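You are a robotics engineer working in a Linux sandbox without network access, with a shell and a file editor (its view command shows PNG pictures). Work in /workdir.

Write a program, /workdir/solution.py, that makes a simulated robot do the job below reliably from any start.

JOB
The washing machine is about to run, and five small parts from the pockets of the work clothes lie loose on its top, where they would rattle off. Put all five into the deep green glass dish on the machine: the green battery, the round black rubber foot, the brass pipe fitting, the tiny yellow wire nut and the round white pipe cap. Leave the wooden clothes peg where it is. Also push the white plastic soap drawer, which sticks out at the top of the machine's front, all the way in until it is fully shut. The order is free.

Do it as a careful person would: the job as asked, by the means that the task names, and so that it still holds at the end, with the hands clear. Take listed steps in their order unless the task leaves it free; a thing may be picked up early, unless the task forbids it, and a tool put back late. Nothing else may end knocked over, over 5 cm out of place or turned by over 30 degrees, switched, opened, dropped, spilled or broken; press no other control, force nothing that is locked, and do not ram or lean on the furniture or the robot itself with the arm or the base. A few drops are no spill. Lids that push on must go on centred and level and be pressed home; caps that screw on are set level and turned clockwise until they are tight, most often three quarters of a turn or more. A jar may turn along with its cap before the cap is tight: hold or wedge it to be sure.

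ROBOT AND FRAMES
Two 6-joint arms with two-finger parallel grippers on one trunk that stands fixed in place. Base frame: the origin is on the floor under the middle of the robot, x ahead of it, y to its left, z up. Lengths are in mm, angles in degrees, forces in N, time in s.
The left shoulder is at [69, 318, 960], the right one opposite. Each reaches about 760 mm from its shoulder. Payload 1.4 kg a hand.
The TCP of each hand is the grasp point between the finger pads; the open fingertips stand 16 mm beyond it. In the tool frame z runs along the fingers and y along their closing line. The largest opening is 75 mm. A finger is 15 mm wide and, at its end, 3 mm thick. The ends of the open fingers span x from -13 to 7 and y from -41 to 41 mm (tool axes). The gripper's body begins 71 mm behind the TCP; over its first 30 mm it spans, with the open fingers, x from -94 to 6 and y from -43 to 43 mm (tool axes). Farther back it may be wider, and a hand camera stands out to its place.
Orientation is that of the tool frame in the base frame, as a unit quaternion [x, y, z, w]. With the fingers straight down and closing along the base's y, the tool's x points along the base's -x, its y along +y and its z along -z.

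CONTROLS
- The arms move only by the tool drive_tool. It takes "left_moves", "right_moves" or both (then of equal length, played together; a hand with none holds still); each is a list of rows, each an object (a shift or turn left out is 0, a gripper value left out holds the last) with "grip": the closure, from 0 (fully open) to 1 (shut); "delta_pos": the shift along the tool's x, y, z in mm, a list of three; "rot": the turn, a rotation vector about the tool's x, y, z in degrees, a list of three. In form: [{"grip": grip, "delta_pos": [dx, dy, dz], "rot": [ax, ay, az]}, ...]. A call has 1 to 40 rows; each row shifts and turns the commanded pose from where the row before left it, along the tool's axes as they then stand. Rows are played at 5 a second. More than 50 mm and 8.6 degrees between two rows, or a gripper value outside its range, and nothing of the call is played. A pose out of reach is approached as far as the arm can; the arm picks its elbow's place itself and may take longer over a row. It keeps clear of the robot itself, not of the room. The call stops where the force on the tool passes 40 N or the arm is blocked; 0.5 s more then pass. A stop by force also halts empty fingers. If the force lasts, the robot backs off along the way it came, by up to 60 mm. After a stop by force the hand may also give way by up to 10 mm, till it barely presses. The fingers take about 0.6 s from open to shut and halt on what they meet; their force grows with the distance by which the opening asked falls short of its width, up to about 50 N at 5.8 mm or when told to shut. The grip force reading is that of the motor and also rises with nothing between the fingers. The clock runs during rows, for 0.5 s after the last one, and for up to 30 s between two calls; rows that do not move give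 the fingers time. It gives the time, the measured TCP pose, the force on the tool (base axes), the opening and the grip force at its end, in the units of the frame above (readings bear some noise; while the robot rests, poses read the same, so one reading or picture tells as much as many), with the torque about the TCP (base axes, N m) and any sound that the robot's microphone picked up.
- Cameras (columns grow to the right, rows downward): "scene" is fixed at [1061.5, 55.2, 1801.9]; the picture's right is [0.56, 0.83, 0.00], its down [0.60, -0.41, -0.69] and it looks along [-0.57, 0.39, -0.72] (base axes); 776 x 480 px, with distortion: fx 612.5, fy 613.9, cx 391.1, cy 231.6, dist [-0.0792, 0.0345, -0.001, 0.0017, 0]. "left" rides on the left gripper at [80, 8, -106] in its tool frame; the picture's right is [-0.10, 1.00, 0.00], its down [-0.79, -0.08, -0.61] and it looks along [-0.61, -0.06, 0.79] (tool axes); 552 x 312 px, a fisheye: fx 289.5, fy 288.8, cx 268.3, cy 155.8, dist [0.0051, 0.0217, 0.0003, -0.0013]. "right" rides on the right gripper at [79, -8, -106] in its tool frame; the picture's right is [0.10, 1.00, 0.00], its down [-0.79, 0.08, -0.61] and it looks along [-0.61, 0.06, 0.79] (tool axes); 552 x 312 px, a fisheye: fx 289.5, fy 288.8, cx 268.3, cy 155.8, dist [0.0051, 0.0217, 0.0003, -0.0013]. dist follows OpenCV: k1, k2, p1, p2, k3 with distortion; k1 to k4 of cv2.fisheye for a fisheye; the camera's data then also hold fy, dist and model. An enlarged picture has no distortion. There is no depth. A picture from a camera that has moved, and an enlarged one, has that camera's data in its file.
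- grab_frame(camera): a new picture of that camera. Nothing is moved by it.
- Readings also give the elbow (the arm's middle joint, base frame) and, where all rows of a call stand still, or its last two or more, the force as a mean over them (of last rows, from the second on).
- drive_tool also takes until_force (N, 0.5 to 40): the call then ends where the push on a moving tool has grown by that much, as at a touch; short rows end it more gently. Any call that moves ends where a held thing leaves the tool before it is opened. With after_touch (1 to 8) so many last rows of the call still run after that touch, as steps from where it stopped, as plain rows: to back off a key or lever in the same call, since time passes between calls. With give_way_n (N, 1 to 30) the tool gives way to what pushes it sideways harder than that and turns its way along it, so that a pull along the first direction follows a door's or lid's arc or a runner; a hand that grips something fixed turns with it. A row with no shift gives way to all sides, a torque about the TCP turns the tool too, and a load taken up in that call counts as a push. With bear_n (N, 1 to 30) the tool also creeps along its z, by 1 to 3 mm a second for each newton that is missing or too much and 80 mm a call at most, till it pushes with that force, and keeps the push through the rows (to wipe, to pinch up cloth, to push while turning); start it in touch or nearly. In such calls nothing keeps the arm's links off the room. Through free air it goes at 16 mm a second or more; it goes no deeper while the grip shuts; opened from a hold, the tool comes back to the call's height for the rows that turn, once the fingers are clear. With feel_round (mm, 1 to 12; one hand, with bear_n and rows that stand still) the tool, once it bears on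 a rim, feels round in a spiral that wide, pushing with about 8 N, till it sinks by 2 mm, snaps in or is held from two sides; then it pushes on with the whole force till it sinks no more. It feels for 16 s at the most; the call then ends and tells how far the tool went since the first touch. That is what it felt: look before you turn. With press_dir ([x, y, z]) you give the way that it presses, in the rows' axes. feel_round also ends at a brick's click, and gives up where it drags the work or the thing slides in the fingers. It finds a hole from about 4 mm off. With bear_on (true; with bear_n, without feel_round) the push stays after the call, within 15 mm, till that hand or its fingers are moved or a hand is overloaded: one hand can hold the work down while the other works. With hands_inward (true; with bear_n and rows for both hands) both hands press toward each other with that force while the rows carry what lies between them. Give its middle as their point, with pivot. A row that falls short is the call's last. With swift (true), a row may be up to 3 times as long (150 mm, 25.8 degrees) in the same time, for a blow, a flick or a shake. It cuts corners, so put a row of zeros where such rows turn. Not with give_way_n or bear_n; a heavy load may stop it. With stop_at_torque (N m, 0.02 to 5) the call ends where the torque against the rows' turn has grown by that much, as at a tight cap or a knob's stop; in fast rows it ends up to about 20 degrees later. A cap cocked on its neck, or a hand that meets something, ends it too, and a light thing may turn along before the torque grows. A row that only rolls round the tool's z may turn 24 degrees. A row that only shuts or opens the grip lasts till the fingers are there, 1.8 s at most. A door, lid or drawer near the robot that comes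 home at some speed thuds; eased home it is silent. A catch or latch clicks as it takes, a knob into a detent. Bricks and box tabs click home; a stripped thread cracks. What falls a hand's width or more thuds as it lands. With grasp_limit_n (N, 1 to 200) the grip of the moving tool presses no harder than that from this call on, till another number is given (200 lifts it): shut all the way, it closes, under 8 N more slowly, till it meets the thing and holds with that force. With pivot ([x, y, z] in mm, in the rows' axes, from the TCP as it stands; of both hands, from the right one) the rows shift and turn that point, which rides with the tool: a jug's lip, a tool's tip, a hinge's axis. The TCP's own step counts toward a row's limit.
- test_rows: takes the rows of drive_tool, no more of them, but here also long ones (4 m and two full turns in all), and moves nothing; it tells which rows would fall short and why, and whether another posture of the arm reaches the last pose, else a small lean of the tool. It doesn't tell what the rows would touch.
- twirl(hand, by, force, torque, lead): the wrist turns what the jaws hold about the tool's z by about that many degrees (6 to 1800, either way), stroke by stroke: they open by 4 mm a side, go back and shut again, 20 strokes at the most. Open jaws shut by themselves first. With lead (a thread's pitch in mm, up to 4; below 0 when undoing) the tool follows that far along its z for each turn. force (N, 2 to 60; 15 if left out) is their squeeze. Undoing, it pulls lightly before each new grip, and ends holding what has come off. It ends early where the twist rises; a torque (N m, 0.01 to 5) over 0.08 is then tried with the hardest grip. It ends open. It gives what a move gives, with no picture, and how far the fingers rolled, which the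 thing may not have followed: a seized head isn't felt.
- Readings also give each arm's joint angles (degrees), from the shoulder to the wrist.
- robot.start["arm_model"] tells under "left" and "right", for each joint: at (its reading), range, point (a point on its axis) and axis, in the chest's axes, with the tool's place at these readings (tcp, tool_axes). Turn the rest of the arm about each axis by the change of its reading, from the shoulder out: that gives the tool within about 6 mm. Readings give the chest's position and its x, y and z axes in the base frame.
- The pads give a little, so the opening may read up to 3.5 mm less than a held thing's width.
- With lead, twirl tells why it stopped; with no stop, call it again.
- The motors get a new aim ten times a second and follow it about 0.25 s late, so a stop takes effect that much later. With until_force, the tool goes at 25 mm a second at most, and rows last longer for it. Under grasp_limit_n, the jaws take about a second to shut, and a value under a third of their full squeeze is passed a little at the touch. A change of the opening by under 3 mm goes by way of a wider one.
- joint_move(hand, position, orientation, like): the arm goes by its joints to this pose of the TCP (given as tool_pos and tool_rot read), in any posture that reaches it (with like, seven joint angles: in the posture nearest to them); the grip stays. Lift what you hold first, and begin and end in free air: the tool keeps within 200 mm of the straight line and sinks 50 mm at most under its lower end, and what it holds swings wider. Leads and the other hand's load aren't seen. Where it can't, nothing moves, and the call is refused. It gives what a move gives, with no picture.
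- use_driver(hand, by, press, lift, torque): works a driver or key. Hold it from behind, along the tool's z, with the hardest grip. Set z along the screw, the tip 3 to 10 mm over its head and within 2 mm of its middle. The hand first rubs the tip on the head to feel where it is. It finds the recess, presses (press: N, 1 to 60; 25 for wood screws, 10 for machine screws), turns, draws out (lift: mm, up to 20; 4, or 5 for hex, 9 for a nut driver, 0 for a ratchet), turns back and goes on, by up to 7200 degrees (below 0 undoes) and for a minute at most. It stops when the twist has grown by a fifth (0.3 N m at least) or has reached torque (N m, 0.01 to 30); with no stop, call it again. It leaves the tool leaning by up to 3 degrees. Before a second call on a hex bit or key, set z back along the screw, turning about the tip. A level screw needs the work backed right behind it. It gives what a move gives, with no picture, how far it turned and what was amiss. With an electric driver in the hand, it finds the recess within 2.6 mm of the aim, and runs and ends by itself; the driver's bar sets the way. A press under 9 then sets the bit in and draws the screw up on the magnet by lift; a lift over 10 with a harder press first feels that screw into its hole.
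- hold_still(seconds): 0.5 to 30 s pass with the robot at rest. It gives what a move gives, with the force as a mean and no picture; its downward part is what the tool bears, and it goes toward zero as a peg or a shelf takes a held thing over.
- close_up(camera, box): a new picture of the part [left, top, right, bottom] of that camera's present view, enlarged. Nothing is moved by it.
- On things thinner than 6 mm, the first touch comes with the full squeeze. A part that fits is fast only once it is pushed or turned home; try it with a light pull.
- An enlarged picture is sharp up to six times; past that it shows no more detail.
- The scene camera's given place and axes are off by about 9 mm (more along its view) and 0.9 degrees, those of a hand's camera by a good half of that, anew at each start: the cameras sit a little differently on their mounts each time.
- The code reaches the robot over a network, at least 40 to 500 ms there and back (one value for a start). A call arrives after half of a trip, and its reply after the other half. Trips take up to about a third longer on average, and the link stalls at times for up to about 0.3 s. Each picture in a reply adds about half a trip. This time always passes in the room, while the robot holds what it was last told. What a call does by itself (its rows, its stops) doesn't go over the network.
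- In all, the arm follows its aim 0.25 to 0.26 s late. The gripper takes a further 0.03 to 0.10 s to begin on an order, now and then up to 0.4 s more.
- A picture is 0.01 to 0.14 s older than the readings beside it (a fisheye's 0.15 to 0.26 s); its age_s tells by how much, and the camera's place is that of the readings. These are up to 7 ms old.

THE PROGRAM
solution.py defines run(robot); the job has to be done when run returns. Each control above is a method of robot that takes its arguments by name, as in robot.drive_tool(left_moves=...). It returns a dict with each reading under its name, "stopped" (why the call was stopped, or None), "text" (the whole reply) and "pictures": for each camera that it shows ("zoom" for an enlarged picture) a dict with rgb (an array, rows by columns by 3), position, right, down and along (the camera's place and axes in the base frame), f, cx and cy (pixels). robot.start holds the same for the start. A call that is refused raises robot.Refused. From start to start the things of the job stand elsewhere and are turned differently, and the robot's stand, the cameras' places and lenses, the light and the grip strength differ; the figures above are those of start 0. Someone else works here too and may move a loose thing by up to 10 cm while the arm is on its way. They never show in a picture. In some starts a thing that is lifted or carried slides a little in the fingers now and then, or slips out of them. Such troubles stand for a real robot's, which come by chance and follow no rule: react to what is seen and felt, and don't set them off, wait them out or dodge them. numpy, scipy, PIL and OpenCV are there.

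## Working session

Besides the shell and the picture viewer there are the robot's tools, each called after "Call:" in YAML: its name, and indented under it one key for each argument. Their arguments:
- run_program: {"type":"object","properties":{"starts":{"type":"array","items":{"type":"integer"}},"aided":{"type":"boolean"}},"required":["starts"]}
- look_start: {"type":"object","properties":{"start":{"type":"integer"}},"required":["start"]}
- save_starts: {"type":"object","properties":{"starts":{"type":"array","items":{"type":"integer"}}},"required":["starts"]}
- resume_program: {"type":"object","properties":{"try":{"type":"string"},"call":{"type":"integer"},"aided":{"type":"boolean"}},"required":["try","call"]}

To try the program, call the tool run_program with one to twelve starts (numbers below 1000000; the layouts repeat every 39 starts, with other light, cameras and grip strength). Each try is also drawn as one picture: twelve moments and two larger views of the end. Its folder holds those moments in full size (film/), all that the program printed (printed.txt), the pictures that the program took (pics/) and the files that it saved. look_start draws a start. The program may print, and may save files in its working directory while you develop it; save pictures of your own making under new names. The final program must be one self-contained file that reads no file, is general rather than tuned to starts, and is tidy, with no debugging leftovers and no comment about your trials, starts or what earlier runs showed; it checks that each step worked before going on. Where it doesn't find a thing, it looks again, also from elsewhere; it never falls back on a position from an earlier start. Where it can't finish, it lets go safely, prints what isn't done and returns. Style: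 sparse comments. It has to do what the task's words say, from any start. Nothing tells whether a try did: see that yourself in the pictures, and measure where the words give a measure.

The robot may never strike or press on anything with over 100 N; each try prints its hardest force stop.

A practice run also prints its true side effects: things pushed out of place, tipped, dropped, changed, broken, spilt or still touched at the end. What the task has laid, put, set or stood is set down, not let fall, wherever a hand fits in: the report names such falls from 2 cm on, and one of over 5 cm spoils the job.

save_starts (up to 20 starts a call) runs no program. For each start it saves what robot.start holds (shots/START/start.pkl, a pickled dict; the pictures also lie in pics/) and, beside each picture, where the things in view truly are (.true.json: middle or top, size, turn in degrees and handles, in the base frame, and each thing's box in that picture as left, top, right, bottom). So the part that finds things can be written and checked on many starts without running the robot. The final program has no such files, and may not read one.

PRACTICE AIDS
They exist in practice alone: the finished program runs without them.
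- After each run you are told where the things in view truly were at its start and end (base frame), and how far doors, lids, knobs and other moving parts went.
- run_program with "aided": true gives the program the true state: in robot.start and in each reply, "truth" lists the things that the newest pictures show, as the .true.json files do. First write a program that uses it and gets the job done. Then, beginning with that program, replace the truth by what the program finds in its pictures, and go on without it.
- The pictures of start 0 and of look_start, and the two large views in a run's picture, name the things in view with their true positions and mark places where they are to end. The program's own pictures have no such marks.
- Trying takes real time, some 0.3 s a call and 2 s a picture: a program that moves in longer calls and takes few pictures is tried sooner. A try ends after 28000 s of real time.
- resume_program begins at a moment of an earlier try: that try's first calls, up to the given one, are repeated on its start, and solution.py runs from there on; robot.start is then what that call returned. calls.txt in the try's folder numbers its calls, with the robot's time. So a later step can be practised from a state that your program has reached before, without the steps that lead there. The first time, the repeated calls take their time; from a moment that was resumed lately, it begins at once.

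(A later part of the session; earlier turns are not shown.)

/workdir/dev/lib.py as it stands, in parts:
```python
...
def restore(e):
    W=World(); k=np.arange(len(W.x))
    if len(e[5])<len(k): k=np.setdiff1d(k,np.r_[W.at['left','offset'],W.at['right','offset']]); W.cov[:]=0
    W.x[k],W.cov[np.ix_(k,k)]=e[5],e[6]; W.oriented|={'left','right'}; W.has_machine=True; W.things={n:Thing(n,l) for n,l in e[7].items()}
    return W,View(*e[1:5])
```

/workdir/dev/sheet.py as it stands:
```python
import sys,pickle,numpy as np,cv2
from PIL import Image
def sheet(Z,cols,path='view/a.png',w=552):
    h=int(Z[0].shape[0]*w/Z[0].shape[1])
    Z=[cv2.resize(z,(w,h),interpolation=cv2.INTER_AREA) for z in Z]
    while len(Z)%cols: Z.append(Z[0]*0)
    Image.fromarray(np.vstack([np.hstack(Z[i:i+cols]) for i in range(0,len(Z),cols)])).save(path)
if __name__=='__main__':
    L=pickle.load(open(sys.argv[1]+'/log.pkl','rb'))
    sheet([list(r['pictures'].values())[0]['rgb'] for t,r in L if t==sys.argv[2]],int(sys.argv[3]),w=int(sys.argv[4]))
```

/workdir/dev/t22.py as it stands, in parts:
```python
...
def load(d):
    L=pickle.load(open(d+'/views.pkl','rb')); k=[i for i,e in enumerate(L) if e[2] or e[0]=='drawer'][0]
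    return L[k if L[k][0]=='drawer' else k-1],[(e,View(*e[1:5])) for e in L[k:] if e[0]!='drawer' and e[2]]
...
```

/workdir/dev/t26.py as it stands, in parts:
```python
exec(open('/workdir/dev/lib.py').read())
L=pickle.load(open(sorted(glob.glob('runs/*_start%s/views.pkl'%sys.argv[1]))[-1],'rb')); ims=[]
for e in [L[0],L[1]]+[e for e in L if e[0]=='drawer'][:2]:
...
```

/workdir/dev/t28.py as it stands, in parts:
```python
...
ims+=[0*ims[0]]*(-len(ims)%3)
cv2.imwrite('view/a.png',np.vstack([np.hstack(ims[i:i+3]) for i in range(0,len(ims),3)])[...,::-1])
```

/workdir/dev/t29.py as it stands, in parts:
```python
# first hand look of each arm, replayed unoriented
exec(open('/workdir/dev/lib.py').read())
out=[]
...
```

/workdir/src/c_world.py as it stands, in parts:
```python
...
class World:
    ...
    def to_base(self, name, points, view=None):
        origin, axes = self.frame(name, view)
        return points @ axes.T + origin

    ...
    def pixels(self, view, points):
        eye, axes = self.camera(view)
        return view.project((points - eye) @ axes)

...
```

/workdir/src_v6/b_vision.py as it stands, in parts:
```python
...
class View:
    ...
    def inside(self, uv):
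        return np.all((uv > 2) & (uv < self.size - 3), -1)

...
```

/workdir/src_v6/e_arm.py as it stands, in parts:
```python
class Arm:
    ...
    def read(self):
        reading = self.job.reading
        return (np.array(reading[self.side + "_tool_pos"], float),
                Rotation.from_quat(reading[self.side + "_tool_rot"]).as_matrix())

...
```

Call:
run_program:
  starts: [200,214,201,58,64,111,55]

```text
start 200: the program ran to its end; ended at 282 s after 171 calls; force stops 0; side effects: none; picture: runs/031_start200/film.png
truly, at the start (base frame, mm): small battery middle [735.0, -191.0, 857.0], turned 107.0 degrees; glass dish middle [738.0, -58.0, 893.0], turned -160.0 degrees; chair foot middle [587.0, -205.0, 863.0], turned -127.0 degrees; brass nipple middle [593.0, -67.0, 868.0], turned -87.0 degrees; wire nut middle [637.0, -32.0, 861.0], turned -160.0 degrees; pipe cap middle [702.0, 77.0, 861.0], turned -63.0 degrees; washing machine soap drawer middle [547.0, 136.0, 770.0], slid to 100.0 (shut 0.0, open 200.0); washing machine start button middle [564.0, -305.0, 760.0], slid to -0.0 (shut 0.0, open 2.0); washing machine power button middle [564.0, -200.0, 760.0], slid to -0.0 (shut 0.0, open 2.0); washing machine program dial middle [556.0, -45.0, 776.0], turned to -0.0 degrees (shut 0.0, open 315.0); clothes peg middle [800.0, -200.0, 855.0], turned 0.0 degrees
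truly, at the end (base frame, mm): small battery middle [712.0, -68.0, 861.0], turned 114.0 degrees; glass dish middle [738.0, -58.0, 893.0], turned -160.0 degrees; chair foot middle [744.0, -56.0, 867.0], turned -118.0 degrees; brass nipple middle [732.0, -35.0, 863.0], turned -66.0 degrees; wire nut middle [768.0, -41.0, 865.0], turned 9.0 degrees; pipe cap middle [753.0, -85.0, 869.0], turned -139.0 degrees; washing machine soap drawer middle [647.0, 136.0, 770.0], slid to -0.0 (shut 0.0, open 200.0)
truly, parts that move: washing machine soap drawer slides from 0 (shut) to 200 (open) mm: 100 at the start, -0 to 100 on the way, -0 at the end; washing machine start button slides from 0 (shut) to 2 (open) mm: -0 at the start, -0 to -0 on the way, -0 at the end; washing machine power button slides from 0 (shut) to 2 (open) mm: -0 at the start, -0 to -0 on the way, -0 at the end; washing machine program dial turns from 0 (shut) to 315 (open) degrees: -0 at the start, -0 to -0 on the way, -0 at the end; washing machine door turns from 0 (shut) to 130 (open) degrees: 0 at the start, 0 to 0 on the way, 0 at the end
All five parts are in the dish and the soap drawer is shut.

start 214: the program ran to its end; ended at 268 s after 156 calls; force stops 0; side effects: none; picture: runs/031_start214/film.png
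truly, at the start (base frame, mm): small battery middle [646.0, 364.0, 857.0], turned -115.0 degrees; glass dish middle [622.0, 518.0, 893.0], turned 106.0 degrees; chair foot middle [558.0, 344.0, 863.0], turned -129.0 degrees; brass nipple middle [484.0, 449.0, 868.0], turned 20.0 degrees; wire nut middle [470.0, 361.0, 861.0], turned 141.0 degrees; pipe cap middle [371.0, 489.0, 861.0], turned 10.0 degrees; washing machine soap drawer middle [362.0, 412.0, 770.0], slid to 100.0 (shut 0.0, open 200.0)
truly, at the end (base frame, mm): small battery middle [618.0, 502.0, 861.0], turned -84.0 degrees; glass dish middle [622.0, 518.0, 893.0], turned 106.0 degrees; chair foot middle [596.0, 501.0, 867.0], turned -122.0 degrees; brass nipple middle [653.0, 529.0, 872.0], turned 23.0 degrees; wire nut middle [633.0, 533.0, 860.0], turned 126.0 degrees; pipe cap middle [603.0, 539.0, 869.0], turned -146.0 degrees; washing machine soap drawer middle [432.0, 483.0, 770.0], slid to -0.0 (shut 0.0, open 200.0); washing machine program dial middle [495.0, 290.0, 776.0], turned to -0.0 degrees (shut 0.0, open 315.0)
truly, parts that move: washing machine soap drawer slides from 0 (shut) to 200 (open) mm: 100 at the start, -0 to 100 on the way, -0 at the end; washing machine program dial turns from 0 (shut) to 315 (open) degrees: -0 at the start, -0 to -0 on the way, -0 at the end; washing machine power button slides from 0 (shut) to 2 (open) mm: -0 at the start, -0 to -0 on the way, -0 at the end; washing machine start button slides from 0 (shut) to 2 (open) mm: -0 at the start, -0 to -0 on the way, -0 at the end; washing machine door turns from 0 (shut) to 130 (open) degrees: 0 at the start, 0 to 0 on the way, 0 at the end
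All five parts are in the dish and the soap drawer is shut.

start 201: the program ran to its end; ended at 314 s after 175 calls; force stops 0; side effects: none; picture: runs/031_start201/film.png
truly, at the start (base frame, mm): small battery middle [435.0, -532.0, 857.0], turned -31.0 degrees; glass dish middle [490.0, -672.0, 893.0], turned -98.0 degrees; chair foot middle [371.0, -616.0, 863.0], turned 106.0 degrees; brass nipple middle [348.0, -574.0, 868.0], turned -54.0 degrees; wire nut middle [457.0, -484.0, 861.0], turned 168.0 degrees; pipe cap middle [528.0, -459.0, 861.0], turned 121.0 degrees; washing machine soap drawer middle [483.0, -362.0, 770.0], slid to 100.0 (shut 0.0, open 200.0); washing machine start button middle [183.0, -685.0, 760.0], slid to -0.0 (shut 0.0, open 2.0); washing machine power button middle [257.0, -611.0, 760.0], slid to -0.0 (shut 0.0, open 2.0); washing machine program dial middle [361.0, -495.0, 776.0], turned to -0.0 degrees (shut 0.0, open 315.0)
truly, at the end (base frame, mm): small battery middle [463.0, -682.0, 879.0], turned -79.0 degrees; glass dish middle [490.0, -672.0, 893.0], turned -98.0 degrees; chair foot middle [491.0, -701.0, 867.0], turned -159.0 degrees; washing machine soap drawer middle [553.0, -432.0, 770.0], slid to -0.0 (shut 0.0, open 200.0); washing machine program dial middle [361.0, -495.0, 776.0], turned to -0.0 degrees (shut 0.0, open 315.0); washing machine power button middle [257.0, -611.0, 760.0], slid to -0.0 (shut 0.0, open 2.0); washing machine start button middle [183.0, -685.0, 760.0], slid to -0.0 (shut 0.0, open 2.0)
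truly, parts that move: washing machine soap drawer slides from 0 (shut) to 200 (open) mm: 100 at the start, -0 to 100 on the way, -0 at the end; washing machine start button slides from 0 (shut) to 2 (open) mm: -0 at the start, -0 to -0 on the way, -0 at the end; washing machine power button slides from 0 (shut) to 2 (open) mm: -0 at the start, -0 to -0 on the way, -0 at the end; washing machine program dial turns from 0 (shut) to 315 (open) degrees: -0 at the start, -0 to -0 on the way, -0 at the end; washing machine door turns from 0 (shut) to 130 (open) degrees: 0 at the start, 0 to 0 on the way, 0 at the end
All five parts are in the dish and the soap drawer is shut.

start 58: the program ran to its end; ended at 310 s after 159 calls; force stops 0; side effects: none; picture: runs/031_start58/film.png
truly, at the start (base frame, mm): small battery middle [646.0, 364.0, 857.0], turned -115.0 degrees; glass dish middle [622.0, 518.0, 893.0], turned 106.0 degrees; chair foot middle [558.0, 344.0, 863.0], turned -129.0 degrees; brass nipple middle [484.0, 449.0, 868.0], turned 20.0 degrees; wire nut middle [470.0, 361.0, 861.0], turned 141.0 degrees; pipe cap middle [371.0, 489.0, 861.0], turned 10.0 degrees; washing machine soap drawer middle [362.0, 412.0, 770.0], slid to 100.0 (shut 0.0, open 200.0)
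truly, at the end (base frame, mm): small battery middle [599.0, 525.0, 872.0], turned -157.0 degrees; glass dish middle [622.0, 518.0, 893.0], turned 106.0 degrees; chair foot middle [623.0, 507.0, 867.0], turned -164.0 degrees; brass nipple middle [617.0, 539.0, 863.0], turned 19.0 degrees; pipe cap middle [646.0, 518.0, 869.0], turned -76.0 degrees; washing machine soap drawer middle [432.0, 483.0, 770.0], slid to -0.0 (shut 0.0, open 200.0); washing machine program dial middle [495.0, 290.0, 776.0], turned to -0.0 degrees (shut 0.0, open 315.0)
truly, parts that move: washing machine soap drawer slides from 0 (shut) to 200 (open) mm: 100 at the start, -0 to 100 on the way, -0 at the end; washing machine program dial turns from 0 (shut) to 315 (open) degrees: -0 at the start, -0 to -0 on the way, -0 at the end; washing machine power button slides from 0 (shut) to 2 (open) mm: -0 at the start, -0 to -0 on the way, -0 at the end; washing machine start button slides from 0 (shut) to 2 (open) mm: -0 at the start, -0 to -0 on the way, -0 at the end; washing machine door turns from 0 (shut) to 130 (open) degrees: 0 at the start, 0 to 0 on the way, 0 at the end
All five parts are in the dish and the soap drawer is shut.

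start 64: the program ran to its end; ended at 332 s after 180 calls; force stops 0; side effects: none; picture: runs/031_start64/film.png
truly, at the start (base frame, mm): small battery middle [532.0, 455.0, 857.0], turned -82.0 degrees; glass dish middle [636.0, 551.0, 893.0], turned -57.0 degrees; chair foot middle [421.0, 481.0, 863.0], turned 31.0 degrees; brass nipple middle [453.0, 427.0, 868.0], turned -101.0 degrees; wire nut middle [422.0, 405.0, 861.0], turned 109.0 degrees; pipe cap middle [469.0, 658.0, 861.0], turned -131.0 degrees; washing machine soap drawer middle [326.0, 447.0, 770.0], slid to 100.0 (shut 0.0, open 200.0); washing machine program dial middle [460.0, 326.0, 776.0], turned to -0.0 degrees (shut 0.0, open 315.0); washing machine power button middle [575.0, 222.0, 760.0], slid to -0.0 (shut 0.0, open 2.0); washing machine start button middle [650.0, 148.0, 760.0], slid to -0.0 (shut 0.0, open 2.0); clothes peg middle [746.0, 463.0, 855.0], turned 45.0 degrees
truly, at the end (base frame, mm): small battery middle [626.0, 571.0, 876.0], turned -72.0 degrees; glass dish middle [636.0, 551.0, 893.0], turned -57.0 degrees; chair foot middle [660.0, 559.0, 867.0], turned 27.0 degrees; pipe cap middle [645.0, 527.0, 865.0], turned -75.0 degrees; washing machine soap drawer middle [397.0, 518.0, 770.0], slid to -0.0 (shut 0.0, open 200.0); washing machine program dial middle [460.0, 326.0, 776.0], turned to -0.0 degrees (shut 0.0, open 315.0)
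truly, parts that move: washing machine soap drawer slides from 0 (shut) to 200 (open) mm: 100 at the start, -0 to 100 on the way, -0 at the end; washing machine program dial turns from 0 (shut) to 315 (open) degrees: -0 at the start, -0 to -0 on the way, -0 at the end; washing machine power button slides from 0 (shut) to 2 (open) mm: -0 at the start, -0 to -0 on the way, -0 at the end; washing machine start button slides from 0 (shut) to 2 (open) mm: -0 at the start, -0 to -0 on the way, -0 at the end; washing machine door turns from 0 (shut) to 130 (open) degrees: 0 at the start, 0 to 0 on the way, 0 at the end
All five parts are in the dish and the soap drawer is shut.

start 111: the program ran to its end; ended at 257 s after 172 calls; force stops 0; side effects: none; picture: runs/031_start111/film.png
truly, at the start (base frame, mm): small battery middle [377.0, -315.0, 857.0], turned -22.0 degrees; glass dish middle [810.0, -334.0, 893.0], turned -135.0 degrees; chair foot middle [679.0, -335.0, 863.0], turned -22.0 degrees; brass nipple middle [712.0, -153.0, 868.0], turned 179.0 degrees; wire nut middle [624.0, -77.0, 861.0], turned 132.0 degrees; pipe cap middle [742.0, -70.0, 861.0], turned 48.0 degrees; washing machine soap drawer middle [589.0, -44.0, 770.0], slid to 100.0 (shut 0.0, open 200.0); washing machine power button middle [363.0, -293.0, 760.0], slid to -0.0 (shut 0.0, open 2.0); washing machine start button middle [289.0, -367.0, 760.0], slid to -0.0 (shut 0.0, open 2.0); washing machine program dial middle [467.0, -177.0, 776.0], turned to -0.0 degrees (shut 0.0, open 315.0); clothes peg middle [626.0, -484.0, 855.0], turned -45.0 degrees
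truly, at the end (base frame, mm): glass dish middle [810.0, -334.0, 893.0], turned -135.0 degrees; chair foot middle [842.0, -336.0, 867.0], turned -100.0 degrees; brass nipple middle [813.0, -316.0, 869.0], turned -129.0 degrees; wire nut middle [771.0, -336.0, 862.0], turned 158.0 degrees; pipe cap middle [820.0, -361.0, 865.0], turned 66.0 degrees; washing machine soap drawer middle [659.0, -114.0, 770.0], slid to -0.0 (shut 0.0, open 200.0); washing machine start button middle [289.0, -367.0, 760.0], slid to -0.0 (shut 0.0, open 2.0)
truly, parts that move: washing machine soap drawer slides from 0 (shut) to 200 (open) mm: 100 at the start, -0 to 100 on the way, -0 at the end; washing machine power button slides from 0 (shut) to 2 (open) mm: -0 at the start, -0 to -0 on the way, -0 at the end; washing machine start button slides from 0 (shut) to 2 (open) mm: -0 at the start, -0 to -0 on the way, -0 at the end; washing machine program dial turns from 0 (shut) to 315 (open) degrees: -0 at the start, -0 to -0 on the way, -0 at the end; washing machine door turns from 0 (shut) to 130 (open) degrees: 0 at the start, 0 to 0 on the way, 0 at the end; washing machine drum turns from 0 (shut) to 120 (open) degrees: 0 at the start, 0 to 0 on the way, 0 at the end
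All five parts are in the dish and the soap drawer is shut.

start 55: the program ran to its end; ended at 333 s after 208 calls; force stops 0; side effects: none; picture: runs/031_start55/film.png
truly, at the start (base frame, mm): small battery middle [714.0, -239.0, 857.0], turned -65.0 degrees; glass dish middle [763.0, -92.0, 893.0], turned 65.0 degrees; chair foot middle [624.0, -243.0, 863.0], turned -27.0 degrees; brass nipple middle [584.0, -113.0, 868.0], turned -155.0 degrees; wire nut middle [622.0, -64.0, 861.0], turned 64.0 degrees; pipe cap middle [718.0, 81.0, 861.0], turned -155.0 degrees; washing machine soap drawer middle [547.0, 186.0, 770.0], slid to 100.0 (shut 0.0, open 200.0); washing machine start button middle [564.0, -255.0, 760.0], slid to -0.0 (shut 0.0, open 2.0); washing machine power button middle [564.0, -150.0, 760.0], slid to -0.0 (shut 0.0, open 2.0); washing machine program dial middle [556.0, 5.0, 776.0], turned to -0.0 degrees (shut 0.0, open 315.0); clothes peg middle [800.0, -281.0, 855.0], turned 0.0 degrees
truly, at the end (base frame, mm): small battery middle [790.0, -86.0, 861.0], turned -79.0 degrees; glass dish middle [763.0, -92.0, 893.0], turned 65.0 degrees; chair foot middle [774.0, -118.0, 867.0], turned 58.0 degrees; brass nipple middle [762.0, -90.0, 863.0], turned 128.0 degrees; pipe cap middle [741.0, -75.0, 869.0], turned 126.0 degrees; washing machine soap drawer middle [647.0, 186.0, 770.0], slid to 0.2 (shut 0.0, open 200.0)
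truly, parts that move: washing machine soap drawer slides from 0 (shut) to 200 (open) mm: 100 at the start, -0 to 100 on the way, 0.2 at the end; washing machine start button slides from 0 (shut) to 2 (open) mm: -0 at the start, -0 to -0 on the way, -0 at the end; washing machine power button slides from 0 (shut) to 2 (open) mm: -0 at the start, -0 to -0 on the way, -0 at the end; washing machine program dial turns from 0 (shut) to 315 (open) degrees: -0 at the start, -0 to -0 on the way, -0 at the end; washing machine door turns from 0 (shut) to 130 (open) degrees: 0 at the start, 0 to 0 on the way, 0 at the end
All five parts are in the dish and the soap drawer is shut.
```

```bash
cd /workdir; for d in runs/03[01]_*; do echo -n "${d#runs/}: "; grep -E 'machine|!!|GONE|LOST \{|drawer|set down' $d/dbg.txt | sed -E "s/ slack.*//; s/(machine [0-9]+).*/\1/; s/ \['.*\] GONE/ GONE/; s/ cost.*//" | tr '\n' ';' | tr -s ' '; echo; done
cat > dev/dishes.py <<'E'
exec(open('/workdir/dev/lib.py').read())
ims=[]
for s in sys.argv[1:]:
    L=pickle.load(open(sorted(glob.glob('runs/*_start%s/views.pkl'%s))[-1],'rb')); row=[]
    for E in ([e for e in L if not e[2]][-4:],):
        best=None
        for e in E:
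            W,v=restore(e); uv=W.pixels(v,W.to_base('dish',W.things['dish'].points)); k=v.inside(uv).mean()*1000+np.ptp(uv[:,0])
            if best is None or k>best[0]: best=k,uv,v
        _,uv,v=best; c=(uv.min(0)+uv.max(0))/2; n=int(np.ptp(uv,axis=0).max()*1.35)
        im=cv2.resize(cv2.getRectSubPix(np.ascontiguousarray(v.picture['rgb']),(n,n),tuple(map(float,c))),(300,300),interpolation=cv2.INTER_CUBIC)
        lab=cv2.cvtColor(im,cv2.COLOR_RGB2LAB); lab[...,0]=cv2.createCLAHE(4,(2,2)).apply(lab[...,0]); im=cv2.cvtColor(lab,cv2.COLOR_LAB2BGR); cv2.putText(im,s,(5,22),0,.7,(0,0,255),2); ims.append(im)
cv2.imwrite('view/a.png',np.hstack(ims))
E
python dev/dishes.py 59 201 58 64 111 55
```

```text
030_start114:  machine 318; machine 320; drawer view 102.0 0.25;drawer short -5.1 True;
031_start111:  machine 282; machine 359; drawer view 102.0 0.41;drawer short 5.6 True;
031_start200:  machine 285; machine 316; drawer view 102.0 0.27;drawer short 4.5 True;
031_start201:  machine 455; machine 538; machine 563; drawer view 100.5 0.36;drawer short 4.9 True;
031_start214:  machine 156; machine 194; drawer view 102.0 0.25;drawer short 2.0 True;
031_start55:  machine 451; machine 523; drawer view 97.5 0.28;drawer short 3.5 True;PLAN set down left;
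031_start58:  machine 326; machine 361; drawer view 102.0 0.24;drawer short -5.1 True;
031_start64:  machine 380; machine 516; machine 523; drawer view 100.5 0.33;drawer short 8.7 True;
```

View /workdir/view/a.png

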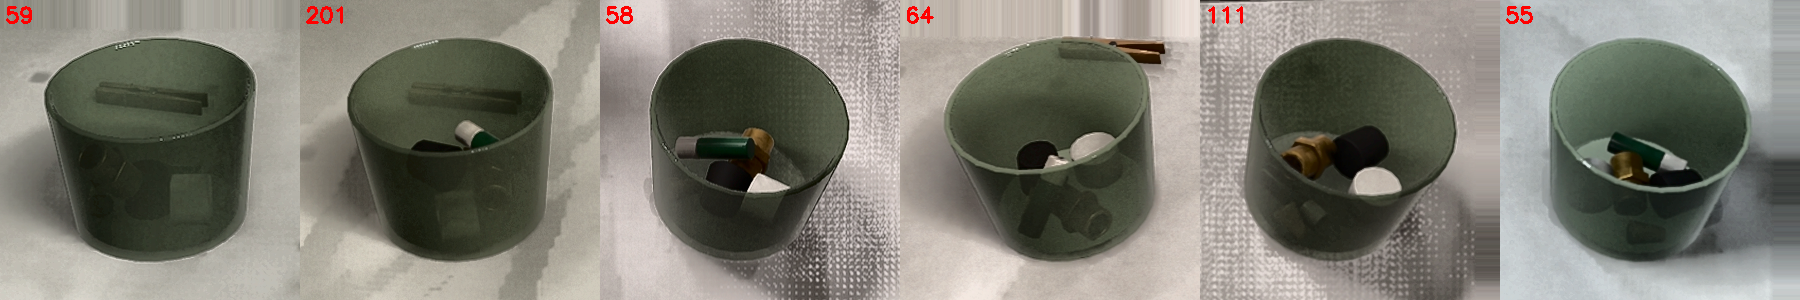

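```bash
cd /workdir && python dev/build.py final && wc -l solution.py && grep -n "DBG\|pickle\|open(\|imwrite\|truth" solution.py; awk 'length>120' solution.py | head; cat dev/build.py
```

```text
1347 lines
unused [] []
1347 solution.py
import glob,sys,re
src=''.join(open(f).read() for f in sorted(glob.glob('/workdir/src/*.py')))
if 'final' in sys.argv: src=''.join(l for l in src.splitlines(True) if not l.strip().startswith('DBG.'))
else:
    src+=open('/workdir/dev/dbg.py').read()
    if sys.argv[1:]: src+='FAULT=%r\n'%sys.argv[1:]+open('/workdir/dev/fault.py').read()
compile(src,'solution.py','exec'); open('/workdir/solution.py','w').write(src); print(len(src.splitlines()),'lines')
import symtable,builtins,ast
top=symtable.symtable(src,'solution.py','exec'); known={s.get_name() for s in top.get_symbols() if s.is_assigned() or s.is_imported() or s.is_namespace()}|set(dir(builtins)); used=set()
def walk(t):
    for s in t.get_symbols():
        if s.is_global() and s.is_referenced():
            used.add(s.get_name())
            if s.get_name() not in known: print('UNDEFINED',s.get_name(),'in',t.get_name())
    for c in t.get_children(): walk(c)
walk(top); tree=ast.parse(src); sig={}
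for n in ast.walk(tree):
    if isinstance(n,(ast.Module,ast.ClassDef)) and getattr(n,'name','')!='Debug':
        for f in n.body:
            if isinstance(f,ast.FunctionDef):
                m=isinstance(n,ast.ClassDef); a=len(f.args.args)-m; sig.setdefault((m,f.name),[]).append((a-len(f.args.defaults),99 if f.args.vararg else a))
for n in ast.walk(tree):
    if isinstance(n,ast.Call) and not any(isinstance(a,ast.Starred) for a in n.args):
        k=(True,n.func.attr) if isinstance(n.func,ast.Attribute) else (False,getattr(n.func,'id',''))
        if k[0] and getattr(n.func.value,'id','') in ('DBG','np','cv2'): continue
        if k in sig and not any(a<=len(n.args)+len(n.keywords)<=b for a,b in sig[k]): print('ARGS',k,n.lineno)
attrs={n.attr for n in ast.walk(tree) if isinstance(n,ast.Attribute)}
print('unused',sorted(known-used-set(dir(builtins))-{'run'}),[k[1] for k in sig if k[0] and k[1] not in attrs and k[1]!='__init__'])
```

```bash
cd /workdir && sed -n 1,480p solution.py
```

```text
"""Put five loose parts into the dish on a washing machine and shut its soap drawer.

Outlines of the known shapes are fitted to every picture. One filter keeps the places of the things
together with the errors of the cameras and of the arms. Lengths are in mm, angles in degrees.
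"""
from collections import Counter, namedtuple
from itertools import product

import cv2
import numpy as np
from scipy.spatial.transform import Rotation

UP = np.array([0.0, 0.0, 1.0])

# The machine's frame: origin in the middle of the top's front edge, x into the machine, z up.
TOP, DEPTH, WIDTH = 850.0, 550.0, 600.0
PANEL = np.array([[0.0, 90.0, -130.0], [14.0, 290.0, -28.0]])
HANDLE = np.array([[-26.0, 130.0, -110.0], [0.0, 250.0, -88.0]])
DRAWER_TRAVEL = 200.0
DRAWER_WAY = np.array([[-220.0, 80.0, -130.0], [30.0, 300.0, 0.0]])
BODY = np.array([[0.0, -WIDTH / 2, -TOP], [DEPTH, WIDTH / 2, 0.0]])
# Kept clear of: the controls, the door, the sink beside the machine and the wall behind it.
KEEP_OUT = np.array([[[-28, -300, -TOP], [0, 45, -38]], [[-75, -300, -TOP], [0, 300, -150]],
                     [[-60, 380, -TOP], [600, 1000, 70]], [[560, -1000, -TOP], [900, 1000, 1000]]])
DISH_FOOT, DISH_RIM, DISH_HEIGHT, DISH_WALL = 50.0, 60.0, 85.0, 4.0
PARTS = ("battery", "foot", "fitting", "nut", "cap")
NAMES = {"battery": "battery", "foot": "rubber foot", "fitting": "pipe fitting", "nut": "wire nut",
         "cap": "pipe cap", "drawer": "soap drawer"}

SHOULDERS = {"left": np.array([60.0, 300.0, 960.0]), "right": np.array([60.0, -300.0, 960.0])}
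TRUNK = np.array([[[-62, -422, 0], [182, 422, 897]],
                  [[5, -350, 0], [120, -250, 1010]], [[5, 250, 0], [120, 350, 1010]]])
JOINT_AXES = (2, 1, 1, 1, 0, 2)
LINKS = np.array([[20, 0, 0], [0, 0, 264], [-60, 0, 245], [0, 0, 73.9], [0, 0, 0], [44, 0, 166.3]])
JOINT_RANGE = np.array([[-145, -80, 34, -87, -85, -116], [145, 115, 172, 87, 85, 116]])


class Trouble(Exception):
    """A step could not be done."""


class Moved(Trouble):
    """Something is no longer where the plan took it to be."""


def norm(v):
    return np.linalg.norm(v, axis=-1)


def unit(v):
    return v / (norm(v)[..., None] + 1e-12)


def ramp(v, zero, one):
    return np.clip((v - zero) / (one - zero), 0, 1)


def bearing(v):
    return np.degrees(np.arctan2(v[..., 1], v[..., 0]))


def turn(axis, angle):
    c, s = np.cos(np.radians(angle)), np.sin(np.radians(angle))
    i, j = (axis + 1) % 3, (axis + 2) % 3
    m = np.zeros(np.shape(angle) + (3, 3))
    m[..., axis, axis] = 1
    m[..., i, i], m[..., j, j], m[..., i, j], m[..., j, i] = c, c, -s, s
    return m


def twist(vector):
    return cv2.Rodrigues(np.radians(vector))[0]


def chain(side, q):
    """The ends of the arm's links, the TCP last, and the tool's axes."""
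    points, axes = [SHOULDERS[side]], np.eye(3)
    for axis, angle, link in zip(JOINT_AXES, q, LINKS):
        axes = axes @ turn(axis, angle)
        points.append(points[-1] + axes @ link)
    return points, axes


def forward(side, q):
    points, axes = chain(side, q)
    return points[-1], axes


def inverse(side, place, axes):
    """Joint angles for one tool pose or many; out of reach, the tool falls short."""
    upper, fore, crook = LINKS[1, 2], norm(LINKS[2]), np.arctan2(-LINKS[2, 0], LINKS[2, 2])
    wrist = place - axes @ LINKS[5] - SHOULDERS[side]
    swing = bearing(wrist)
    local = turn(2, -swing) @ axes
    pitch = np.arctan2(local[..., 0, 2], local[..., 2, 2]) % (2 * np.pi)
    out = norm(wrist[..., :2]) - LINKS[0, 0] - LINKS[3, 2] * np.sin(pitch)
    up = wrist[..., 2] - LINKS[3, 2] * np.cos(pitch)
    bend = np.arccos(np.clip((out**2 + up**2 - upper**2 - fore**2) / (2 * upper * fore), -1, 1))
    bend = np.maximum(bend, np.radians(JOINT_RANGE[0, 2]) - crook)
    shoulder = np.arctan2(out, up) - np.arctan2(fore * np.sin(bend), upper + fore * np.cos(bend))
    elbow = bend + crook
    yaw = -np.arcsin(np.clip(local[..., 1, 2], -1, 1))
    roll = np.arctan2(local[..., 1, 0], local[..., 1, 1])
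    return np.degrees(np.stack([np.radians(swing), shoulder, elbow, pitch - shoulder - elbow, yaw, roll], -1))


def corners(box):
    return np.array(list(product(*np.transpose(box))), float)


def rings(*levels, count=24):
    a = np.arange(count) * 2 * np.pi / count
    return np.vstack([np.stack([r * np.cos(a), r * np.sin(a), np.full(count, z)], -1) for r, z in levels])


def finger_section(z):
    """The least x of a finger at the tool's z, and how far its two faces stand out from the opening."""
    levels = [-62, -51, -46, -36, -15, 16]
    return (np.interp(z, levels, [-95, -95, -70, -49, -31, -4]), (16 - z) * 0.057,
            np.interp(z, levels, [32, 32, 31, 24, 12, 3]))


def finger(gap, sign, *levels):
    points = []
    for z in levels:
        back, inner, outer = finger_section(z)
        points += [(x, sign * (gap / 2 + y), z) for x in (back, 7) for y in (inner, outer)]
    return np.array(points)


def hand_points(side, gap):
    """Points on the outside of a hand: fingers, body, camera and its stalk."""
    levels = (16, 9, 2, -5, -12, -19, -26, -33, -38, -42, -46, -48.5, -51, -62)
    body = list(product(np.linspace(-95, 7, 5), np.linspace(-43, 43, 5), (-64, -86)))
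    camera = corners([[75, -11, -133], [97, 11, -111]]) + [0, 8 if side == "left" else -8, 0]
    stalk = [(x, 0, -116) for x in range(0, 75, 12)]
    return np.vstack([finger(gap, -1, *levels), finger(gap, 1, *levels), body, camera, stalk])


def posed(points, place, axes):
    return points @ np.swapaxes(axes, -1, -2) + place[..., None, :]


def attitude(heading, tilt, lean=0.0):
    """Tool axes with the fingers tilted from straight down toward a heading, then leant sideways."""
    return turn(2, heading) @ turn(0, lean) @ turn(1, 180 - tilt)


def grid(*values):
    return [v.ravel() for v in np.meshgrid(*values)]


# Convex pieces of each thing as it stands, with what its outline is told by (None: not measured).
SHAPES = {
    "dish": [(rings((DISH_FOOT, 0), (DISH_RIM - 0.5, DISH_HEIGHT), count=40), "dish")],
    "fitting": [(rings((10.4, 0), (10.4, 36)), "fitting"), (rings((14.5, 12), (14.5, 24)), None)],
    "nut": [(rings((7.8, 0), (4.4, 22)), "nut")],
    "foot": [(rings((14.8, 0), (11.8, 26)), "black")],
    "battery": [(rings((7.1, 0), (7.1, 34.5)), "battery"), (rings((7.1, 34.5), (7.1, 49)), "edge")],
    "cap": [(rings((14.8, 0), (14.8, 22)), "edge"), (rings((14.5, 22)), "face")],
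    "peg": [(corners([[-36, -5.5, 0], [36, 5.5, 9.5]]), "peg")],
}


class Thing:
    def __init__(self, name, lying=False):
        self.name, self.lying = name, lying
        self.long = lying or name == "peg"
        self.pieces = SHAPES[name]
        if lying:
            tip = turn(1, 90 + {"nut": 9, "foot": 6.5}.get(name, 0))
            points = np.vstack([v for v, _ in self.pieces]) @ tip.T
            shift = np.array([(points[:, 0].max() + points[:, 0].min()) / 2, 0, points[:, 2].min()])
            shift[2] += 2.5 * (name == "fitting")
            self.pieces = [(v @ tip.T - shift, look) for v, look in self.pieces]
        self.points = np.vstack([v for v, _ in self.pieces])
        self.half_length, self.radius, self.height = self.points.max(0)


# Hue range and the saturations at which a colour begins to count and counts in full.
COLOURS = {"dish": (74, 124, 0.06, 0.14), "battery": (130, 178, 0.15, 0.3), "nut": (43.5, 60, 0.35, 0.55),
           "fitting": (31, 43, 0.45, 0.62), "peg": (20, 34, 0.26, 0.38)}
FINGER_OUTLINE = np.array([[5.2, 7.4, -8], [5.4, 2.8, 16], [5, 0, 16], [-3.8, -0.3, 16], [-27, 0.3, -8]])


def sample(image, uv):
    count = uv.size // 2
    block = np.resize(uv.astype(np.float32), (count // 512 + 1, 512, 2))
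    values = cv2.remap(image, block, None, cv2.INTER_LINEAR, borderMode=cv2.BORDER_REPLICATE)
    return values.reshape(-1, *image.shape[2:])[:count].reshape(uv.shape[:-1] + image.shape[2:])


class View:
    """A picture with its camera's data and the arms' readings at that time."""

    def __init__(self, picture, side, joints, gaps):
        self.picture, self.side, self.joints, self.gaps = picture, side, joints, gaps
        self.position = np.array(picture["position"], float)
        self.axes = np.array([picture[k] for k in ("right", "down", "along")], float).T
        self.focus = np.array([picture["f"], picture.get("fy", picture["f"])])
        self.centre = np.array([picture["cx"], picture["cy"]]) - 0.5
        self.rgb = cv2.GaussianBlur(np.asarray(picture["rgb"], np.float32), (0, 0), 0.7)
        self.size = np.array(self.rgb.shape[1::-1])
        grey = self.rgb.mean(2)
        pale = self.rgb.min(2) >= 0.72 * self.rgb.max(2)
        pale = pale if pale.any() else ~pale
        white = np.median(self.rgb[pale & (grey >= np.percentile(grey[pale], 65))], 0)
        self.rgb /= np.maximum(white, 1)
        self.hue, self.saturation, self.value = cv2.split(cv2.cvtColor(self.rgb, cv2.COLOR_RGB2HSV))
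        plain = cv2.morphologyEx(self.rgb.mean(2), cv2.MORPH_OPEN, np.ones((3, 3)))
        slope = np.dstack(np.gradient(np.log(cv2.GaussianBlur(plain, (0, 0), 0.8) + 0.05))[::-1])
        texture = cv2.medianBlur(np.minimum(norm(slope) * 4000, 255).astype(np.uint8), 31) / np.float32(4000)
        self.slope = np.dstack([slope, texture])
        self.maps = {}
        if side:
            place, axes = forward(side, joints[side])
            self.mount = (self.position - place) @ axes, axes.T @ self.axes

    def likeness(self, look):
        if look not in self.maps:
            if look == "black":
                like = ramp(self.value, 0.36, 0.22) * ramp(self.saturation * self.value, 0.1, 0.05)
            elif look == "pale":
                like = ramp(self.value, 0.2, 0.32) * ramp(self.saturation, 0.26, 0.16)
            else:
                low, high, faint, full = COLOURS[look]
                like = (ramp(self.hue, low - 3, low) * ramp(self.hue, high + 3, high)
                        * ramp(self.saturation, faint, full) * ramp(self.saturation * self.value, 0.025, 0.05))
            self.maps[look] = like.astype(np.float32)
        return self.maps[look]

    def project(self, local):
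        model, k = self.picture.get("model"), self.picture.get("dist")
        if model == "fisheye":
            angle = np.arctan2(norm(local[..., :2]), local[..., 2])
            xy = unit(local[..., :2]) * (angle * np.polyval([*k[::-1], 1], np.minimum(angle, 1.4) ** 2))[..., None]
        else:
            xy = local[..., :2] / np.maximum(local[..., 2:], 20)
            if model == "radial":
                x, y = np.clip(xy[..., 0], -1, 1), np.clip(xy[..., 1], -1, 1)
                r2 = x * x + y * y
                skew = [2 * k[2] * x * y + k[3] * (r2 + 2 * x * x), k[2] * (r2 + 2 * y * y) + 2 * k[3] * x * y]
                xy = xy * np.polyval([k[4], k[1], k[0], 1], r2)[..., None] + np.stack(skew, -1)
        return self.centre + self.focus * xy

    def ray(self, uv):
        xy = np.zeros(2)
        for _ in range(60):
            xy += (uv - self.project(np.append(xy, 1) * 100)) / self.focus
        return np.append(xy, 1)

    def inside(self, uv):
        return np.all((uv > 2) & (uv < self.size - 3), -1)

    def edge(self, uv, normal, full=0.012):
        slope = sample(self.slope, uv)
        across = np.abs(np.sum(slope[..., :2] * normal, -1))
        along = np.abs(slope[..., 0] * normal[..., 1] - slope[..., 1] * normal[..., 0])
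        return ramp(across - 1.5 * along - slope[..., 2], 0, full)

    def evidence(self, uv, normal, looks, step, colourless):
        """How much each outline point looks like its thing's rim; an edge of any colour counts for less."""
        result = colourless * np.max([self.edge(uv + normal * step * k, normal, 0.025) for k in (-0.3, 0.3)], 0)
        for look in set(looks):
            at, n = uv[..., looks == look, :], normal[looks == look]
            if look in ("edge", "face"):
                value = np.max([self.edge(at + n * step * k, n) for k in (-0.3, 0, 0.3)], 0)
                value *= sample(self.likeness("pale"), at - n * step)
            elif look == "finger":
                inner, outer = sample(self.value, at - n * step), sample(self.value, at + n * step)
                value = ramp(outer / (inner + 0.02), 1.2, 1.7) * ramp(inner, 0.7, 0.5)
            else:
                like = self.likeness(look)
                value = np.maximum(sample(like, at - n * step) - sample(like, at + n * step), 0)
            result[..., looks == look] = np.maximum(result[..., looks == look], value)
        return result

    def snap(self, uv, normal, looks, reach):
        """The nearest strong edge along each normal, and whether there is one."""
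        steps = np.arange(-reach - 1, reach + 1.01, 0.5)
        line = uv + steps[:, None, None] * normal
        strength = norm(np.gradient(sample(self.rgb, line), axis=0))
        merit = strength * ramp(self.evidence(line, normal, looks, 2.0, 0.15), 0.05, 0.4)
        merit *= np.exp(-0.5 * (steps[:, None] / reach) ** 2)
        peak = (strength[1:-1] >= strength[:-2]) & (strength[1:-1] >= strength[2:])
        merit = merit[1:-1] * peak
        best, each = merit.argmax(0) + 1, np.arange(len(uv))
        a, b, c = (strength[best + k, each] for k in (-1, 0, 1))
        offset = steps[best] + 0.25 * np.clip((a - c) / np.minimum(a - 2 * b + c, -1e-9), -1, 1)
        return uv + normal * offset[:, None], merit.max(0) > 0.004


def outline(pieces, eye, count):
    """Points on the silhouette of convex pieces seen from eye, with tangents and looks."""
    along = unit(np.vstack([v for v, _ in pieces]).mean(0) - eye)
    right = unit(np.cross(along, [0.3, 0.5, 0.8]))
    axes = np.stack([right, np.cross(along, right), along], 1)

    def flat(points):
        local = (points - eye) @ axes
        return (1000 * local[:, :2] / np.maximum(local[:, 2:], 1)).astype(np.float32)

    hulls = [v[cv2.convexHull(flat(v), returnPoints=False)[:, 0]] for v, _ in pieces]
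    total = sum(norm(np.roll(h, -1, 0) - h).sum() for h, (_, look) in zip(hulls, pieces) if look)
    points, tangents, looks = [], [], []
    for hull, (_, look) in zip(hulls, pieces):
        if look is None:
            continue
        sides = np.roll(hull, -1, 0) - hull
        ends = np.cumsum(norm(sides))
        at = np.arange(0.5, count * ends[-1] / total) * total / count
        i = np.searchsorted(ends, at)
        found = hull[i] + unit(sides[i]) * (at - ends[i] + norm(sides[i]))[:, None]
        shown = np.ones(len(found), bool)
        for other, (_, other_look) in zip(hulls, pieces):
            if other is not hull and "face" not in (look, other_look):
                cover = flat(other)
                shown &= [cv2.pointPolygonTest(cover, tuple(map(float, p)), False) < 0 for p in flat(found)]
        points.append(found[shown])
        tangents.append(unit(sides[i])[shown])
        looks += [look] * shown.sum()
    return np.vstack(points), np.vstack(tangents), np.array(looks)


def finger_edges(gap):
    """The outline of both fingertips as a hand's camera sees them."""
    points, tangents = [], []
    for sign in (-1, 1):
        line = (FINGER_OUTLINE + [0, gap / 2, 0]) * [1, sign, 1]
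        for a, b, count in zip(line, line[1:], (6, 6, 3, 6)):
            points += [a + (b - a) * t for t in np.linspace(0.2, 0.85, count)]
            tangents += [-sign * unit(b - a)] * count
    return np.array(points), np.array(tangents), np.array(["finger"] * len(points))


def top_edges(eye, count=16):
    """Those edges of the machine's top that stand against what is behind them."""
    ring = np.array([[1.5, 1.5 - WIDTH / 2, -1.5], [1.5, WIDTH / 2 - 1.5, -1.5],
                     [DEPTH - 1.5, WIDTH / 2 - 1.5, -1.5], [DEPTH - 1.5, 1.5 - WIDTH / 2, -1.5]])
    sides = np.roll(ring, -1, 0) - ring
    points = (ring[:, None] + np.linspace(0.04, 0.96, count)[:, None] * sides[:, None]).reshape(-1, 3)
    tangents = np.repeat(unit(sides), count, 0)
    far = np.sum(np.cross(tangents, UP) * unit(eye - points), -1) > 0.05
    return points[far], tangents[far], np.array(["edge"] * far.sum())


SLACK = np.array([0.7, 0.7, 0.7, 2.7, 2.7, 2.7])
ARM_ERRORS = {"joints": [1.0, 1.5, 2.5, 3.0, 2.5, 2.5], "sag": [1.0, 1.0, 1.0], "offset": [7.0, 6.0, 4.0],
              "mount": [0.5, 0.5, 0.5, 4.0, 4.0, 4.0], "slack": SLACK}
SURE = {"dish": 0.42, "fitting": 0.42, "nut": 0.45, "foot": 0.55, "battery": 0.5, "peg": 0.4, "cap": 0.42}


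class World:
    """A Kalman filter over the places of the things and the errors of cameras and arms."""

    def __init__(self):
        spreads = {"scene": [0.7, 0.7, 0.7, 8, 8, 8], "machine": [0] * 3, **{name: [0] * 3 for name in SHAPES}}
        spreads.update({(side, kind): ARM_ERRORS[kind] for side in SHOULDERS for kind in ARM_ERRORS})
        ends = np.cumsum([len(s) for s in spreads.values()])
        self.at = {key: np.arange(end - len(s), end) for (key, s), end in zip(spreads.items(), ends)}
        self.x = np.zeros(ends[-1])
        self.cov = np.diag(np.concatenate(list(spreads.values())) ** 2.0)
        self.things = {}
        self.oriented = {None}
        self.has_machine, self.machine_score = False, 85.0
        self.drawer = DRAWER_TRAVEL
        self.battery_votes = 0.0

    def reset(self, key, value, spread):
        i = self.at[key]
        self.x[i] = value
        self.cov[i], self.cov[:, i] = 0, 0
        self.cov[i, i] = np.square(spread)

    def loosen(self, key, spread):
        i = self.at[key]
        self.cov[i, i] += np.square(spread)

    def forget(self, side):
        self.oriented.discard(side)
        for kind, spread in ARM_ERRORS.items():
            self.reset((side, kind), 0, spread)

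    def joint_error(self, side, q):
        points = np.array(chain(side, q)[0])
        lever = norm((points[-1] - points[1:4])[:, :2]) / 500
        return self.x[self.at[side, "joints"]] + np.r_[0, self.x[self.at[side, "sag"]] * lever, 0, 0]

    def offset(self, side):
        return self.x[self.at[side, "offset"]]

    def tool(self, side, q):
        """The true pose of a tool whose joints read q."""
        place, axes = forward(side, q + self.joint_error(side, q))
        slack = self.x[self.at[side, "slack"]]
        return place + slack[3:] + self.offset(side), twist(slack[:3]) @ axes

    def reading_for(self, side, place, axes):
        slack = self.x[self.at[side, "slack"]]
        q = inverse(side, place - slack[3:] - self.offset(side), twist(slack[:3]).T @ axes)
        return q - self.joint_error(side, q - self.joint_error(side, q))

    def camera(self, view):
        if not view.side:
            error = self.x[self.at["scene"]]
            return view.position + error[3:], twist(error[:3]) @ view.axes
        place, axes = self.tool(view.side, view.joints[view.side])
        error = self.x[self.at[view.side, "mount"]]
        return place + axes @ (view.mount[0] + error[3:]), axes @ twist(error[:3]) @ view.mount[1]

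    def frame(self, name, view=None):
        if name == "fingers":
            return self.tool(view.side, view.joints[view.side])
        x, y, yaw = self.x[self.at[name]]
        return np.array([x, y, TOP]), turn(2, yaw)

    def place(self, name):
        return self.frame(name)[0]

    def to_base(self, name, points, view=None):
        origin, axes = self.frame(name, view)
        return points @ axes.T + origin

    def to_local(self, name, points, view=None):
        origin, axes = self.frame(name, view)
        return (points - origin) @ axes

    def pixels(self, view, points):
        eye, axes = self.camera(view)
        return view.project((points - eye) @ axes)

    def on_top(self, points):
        """How far within the edges of the machine's top the points lie."""
        local = self.to_local("machine", points)
        return np.minimum(DEPTH / 2 - np.abs(local[..., 0] - DEPTH / 2), WIDTH / 2 - np.abs(local[..., 1]))

    def robot_mask(self, view):
        mask = np.zeros(view.value.shape, np.uint8)
        if view.side:
            gap = view.gaps[view.side]
            solids = [finger(gap, s, *z) for s in (-1, 1) for z in ((16, -15), (-15, -46, -62))]
            solids.append(corners([[-95, -45, -86], [8, 45, -60]]))
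            for solid in solids:
                self.paint(mask, view, self.to_base("fingers", solid, view), 4)
        else:
            self.paint(mask, view, corners(TRUNK[0] + [[0, 0, 840], [0, 0, 0]]), 1)
            for side, q in view.joints.items():
                for solid in arm_solids(side, q):
                    self.paint(mask, view, solid, 1)
        return mask

    def paint(self, mask, view, points, border):
        eye, axes = self.camera(view)
        if ((points - eye) @ axes[:, 2]).mean() > 0:
            hull = cv2.convexHull(np.clip(self.pixels(view, points), -5000, 5000).round().astype(np.int32))
            cv2.fillConvexPoly(mask, hull, 1)
            cv2.polylines(mask, [hull], True, 1, 2 * border)

    def hidden(self, view, name):
        """The pixels in which something else stands before the named thing."""
        if name == "fingers":
            mask, others = np.zeros(view.value.shape, np.uint8), [n for n in self.things if n == "foot"]
        else:
            mask, eye = self.robot_mask(view), self.camera(view)[0]
            far = np.inf if name == "machine" else norm(self.place(name) - eye)
            others = [n for n in self.things if n != name and norm(self.place(n) - eye) < far]
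        for other in others:
            self.paint(mask, view, self.to_base(other, self.things[other].points), 2)
        return mask

    def contour(self, view, name, thing=None):
        eye = self.to_local(name, self.camera(view)[0], view)
        if name == "machine":
            points, tangents, looks = top_edges(eye)
        elif name == "fingers":
            points, tangents, looks = finger_edges(view.gaps[view.side])
        else:
            points, tangents, looks = outline((thing or self.things[name]).pieces, eye, 96 if name == "dish" else 48)
        return points, *self.trace(view, name, points, tangents), looks
```

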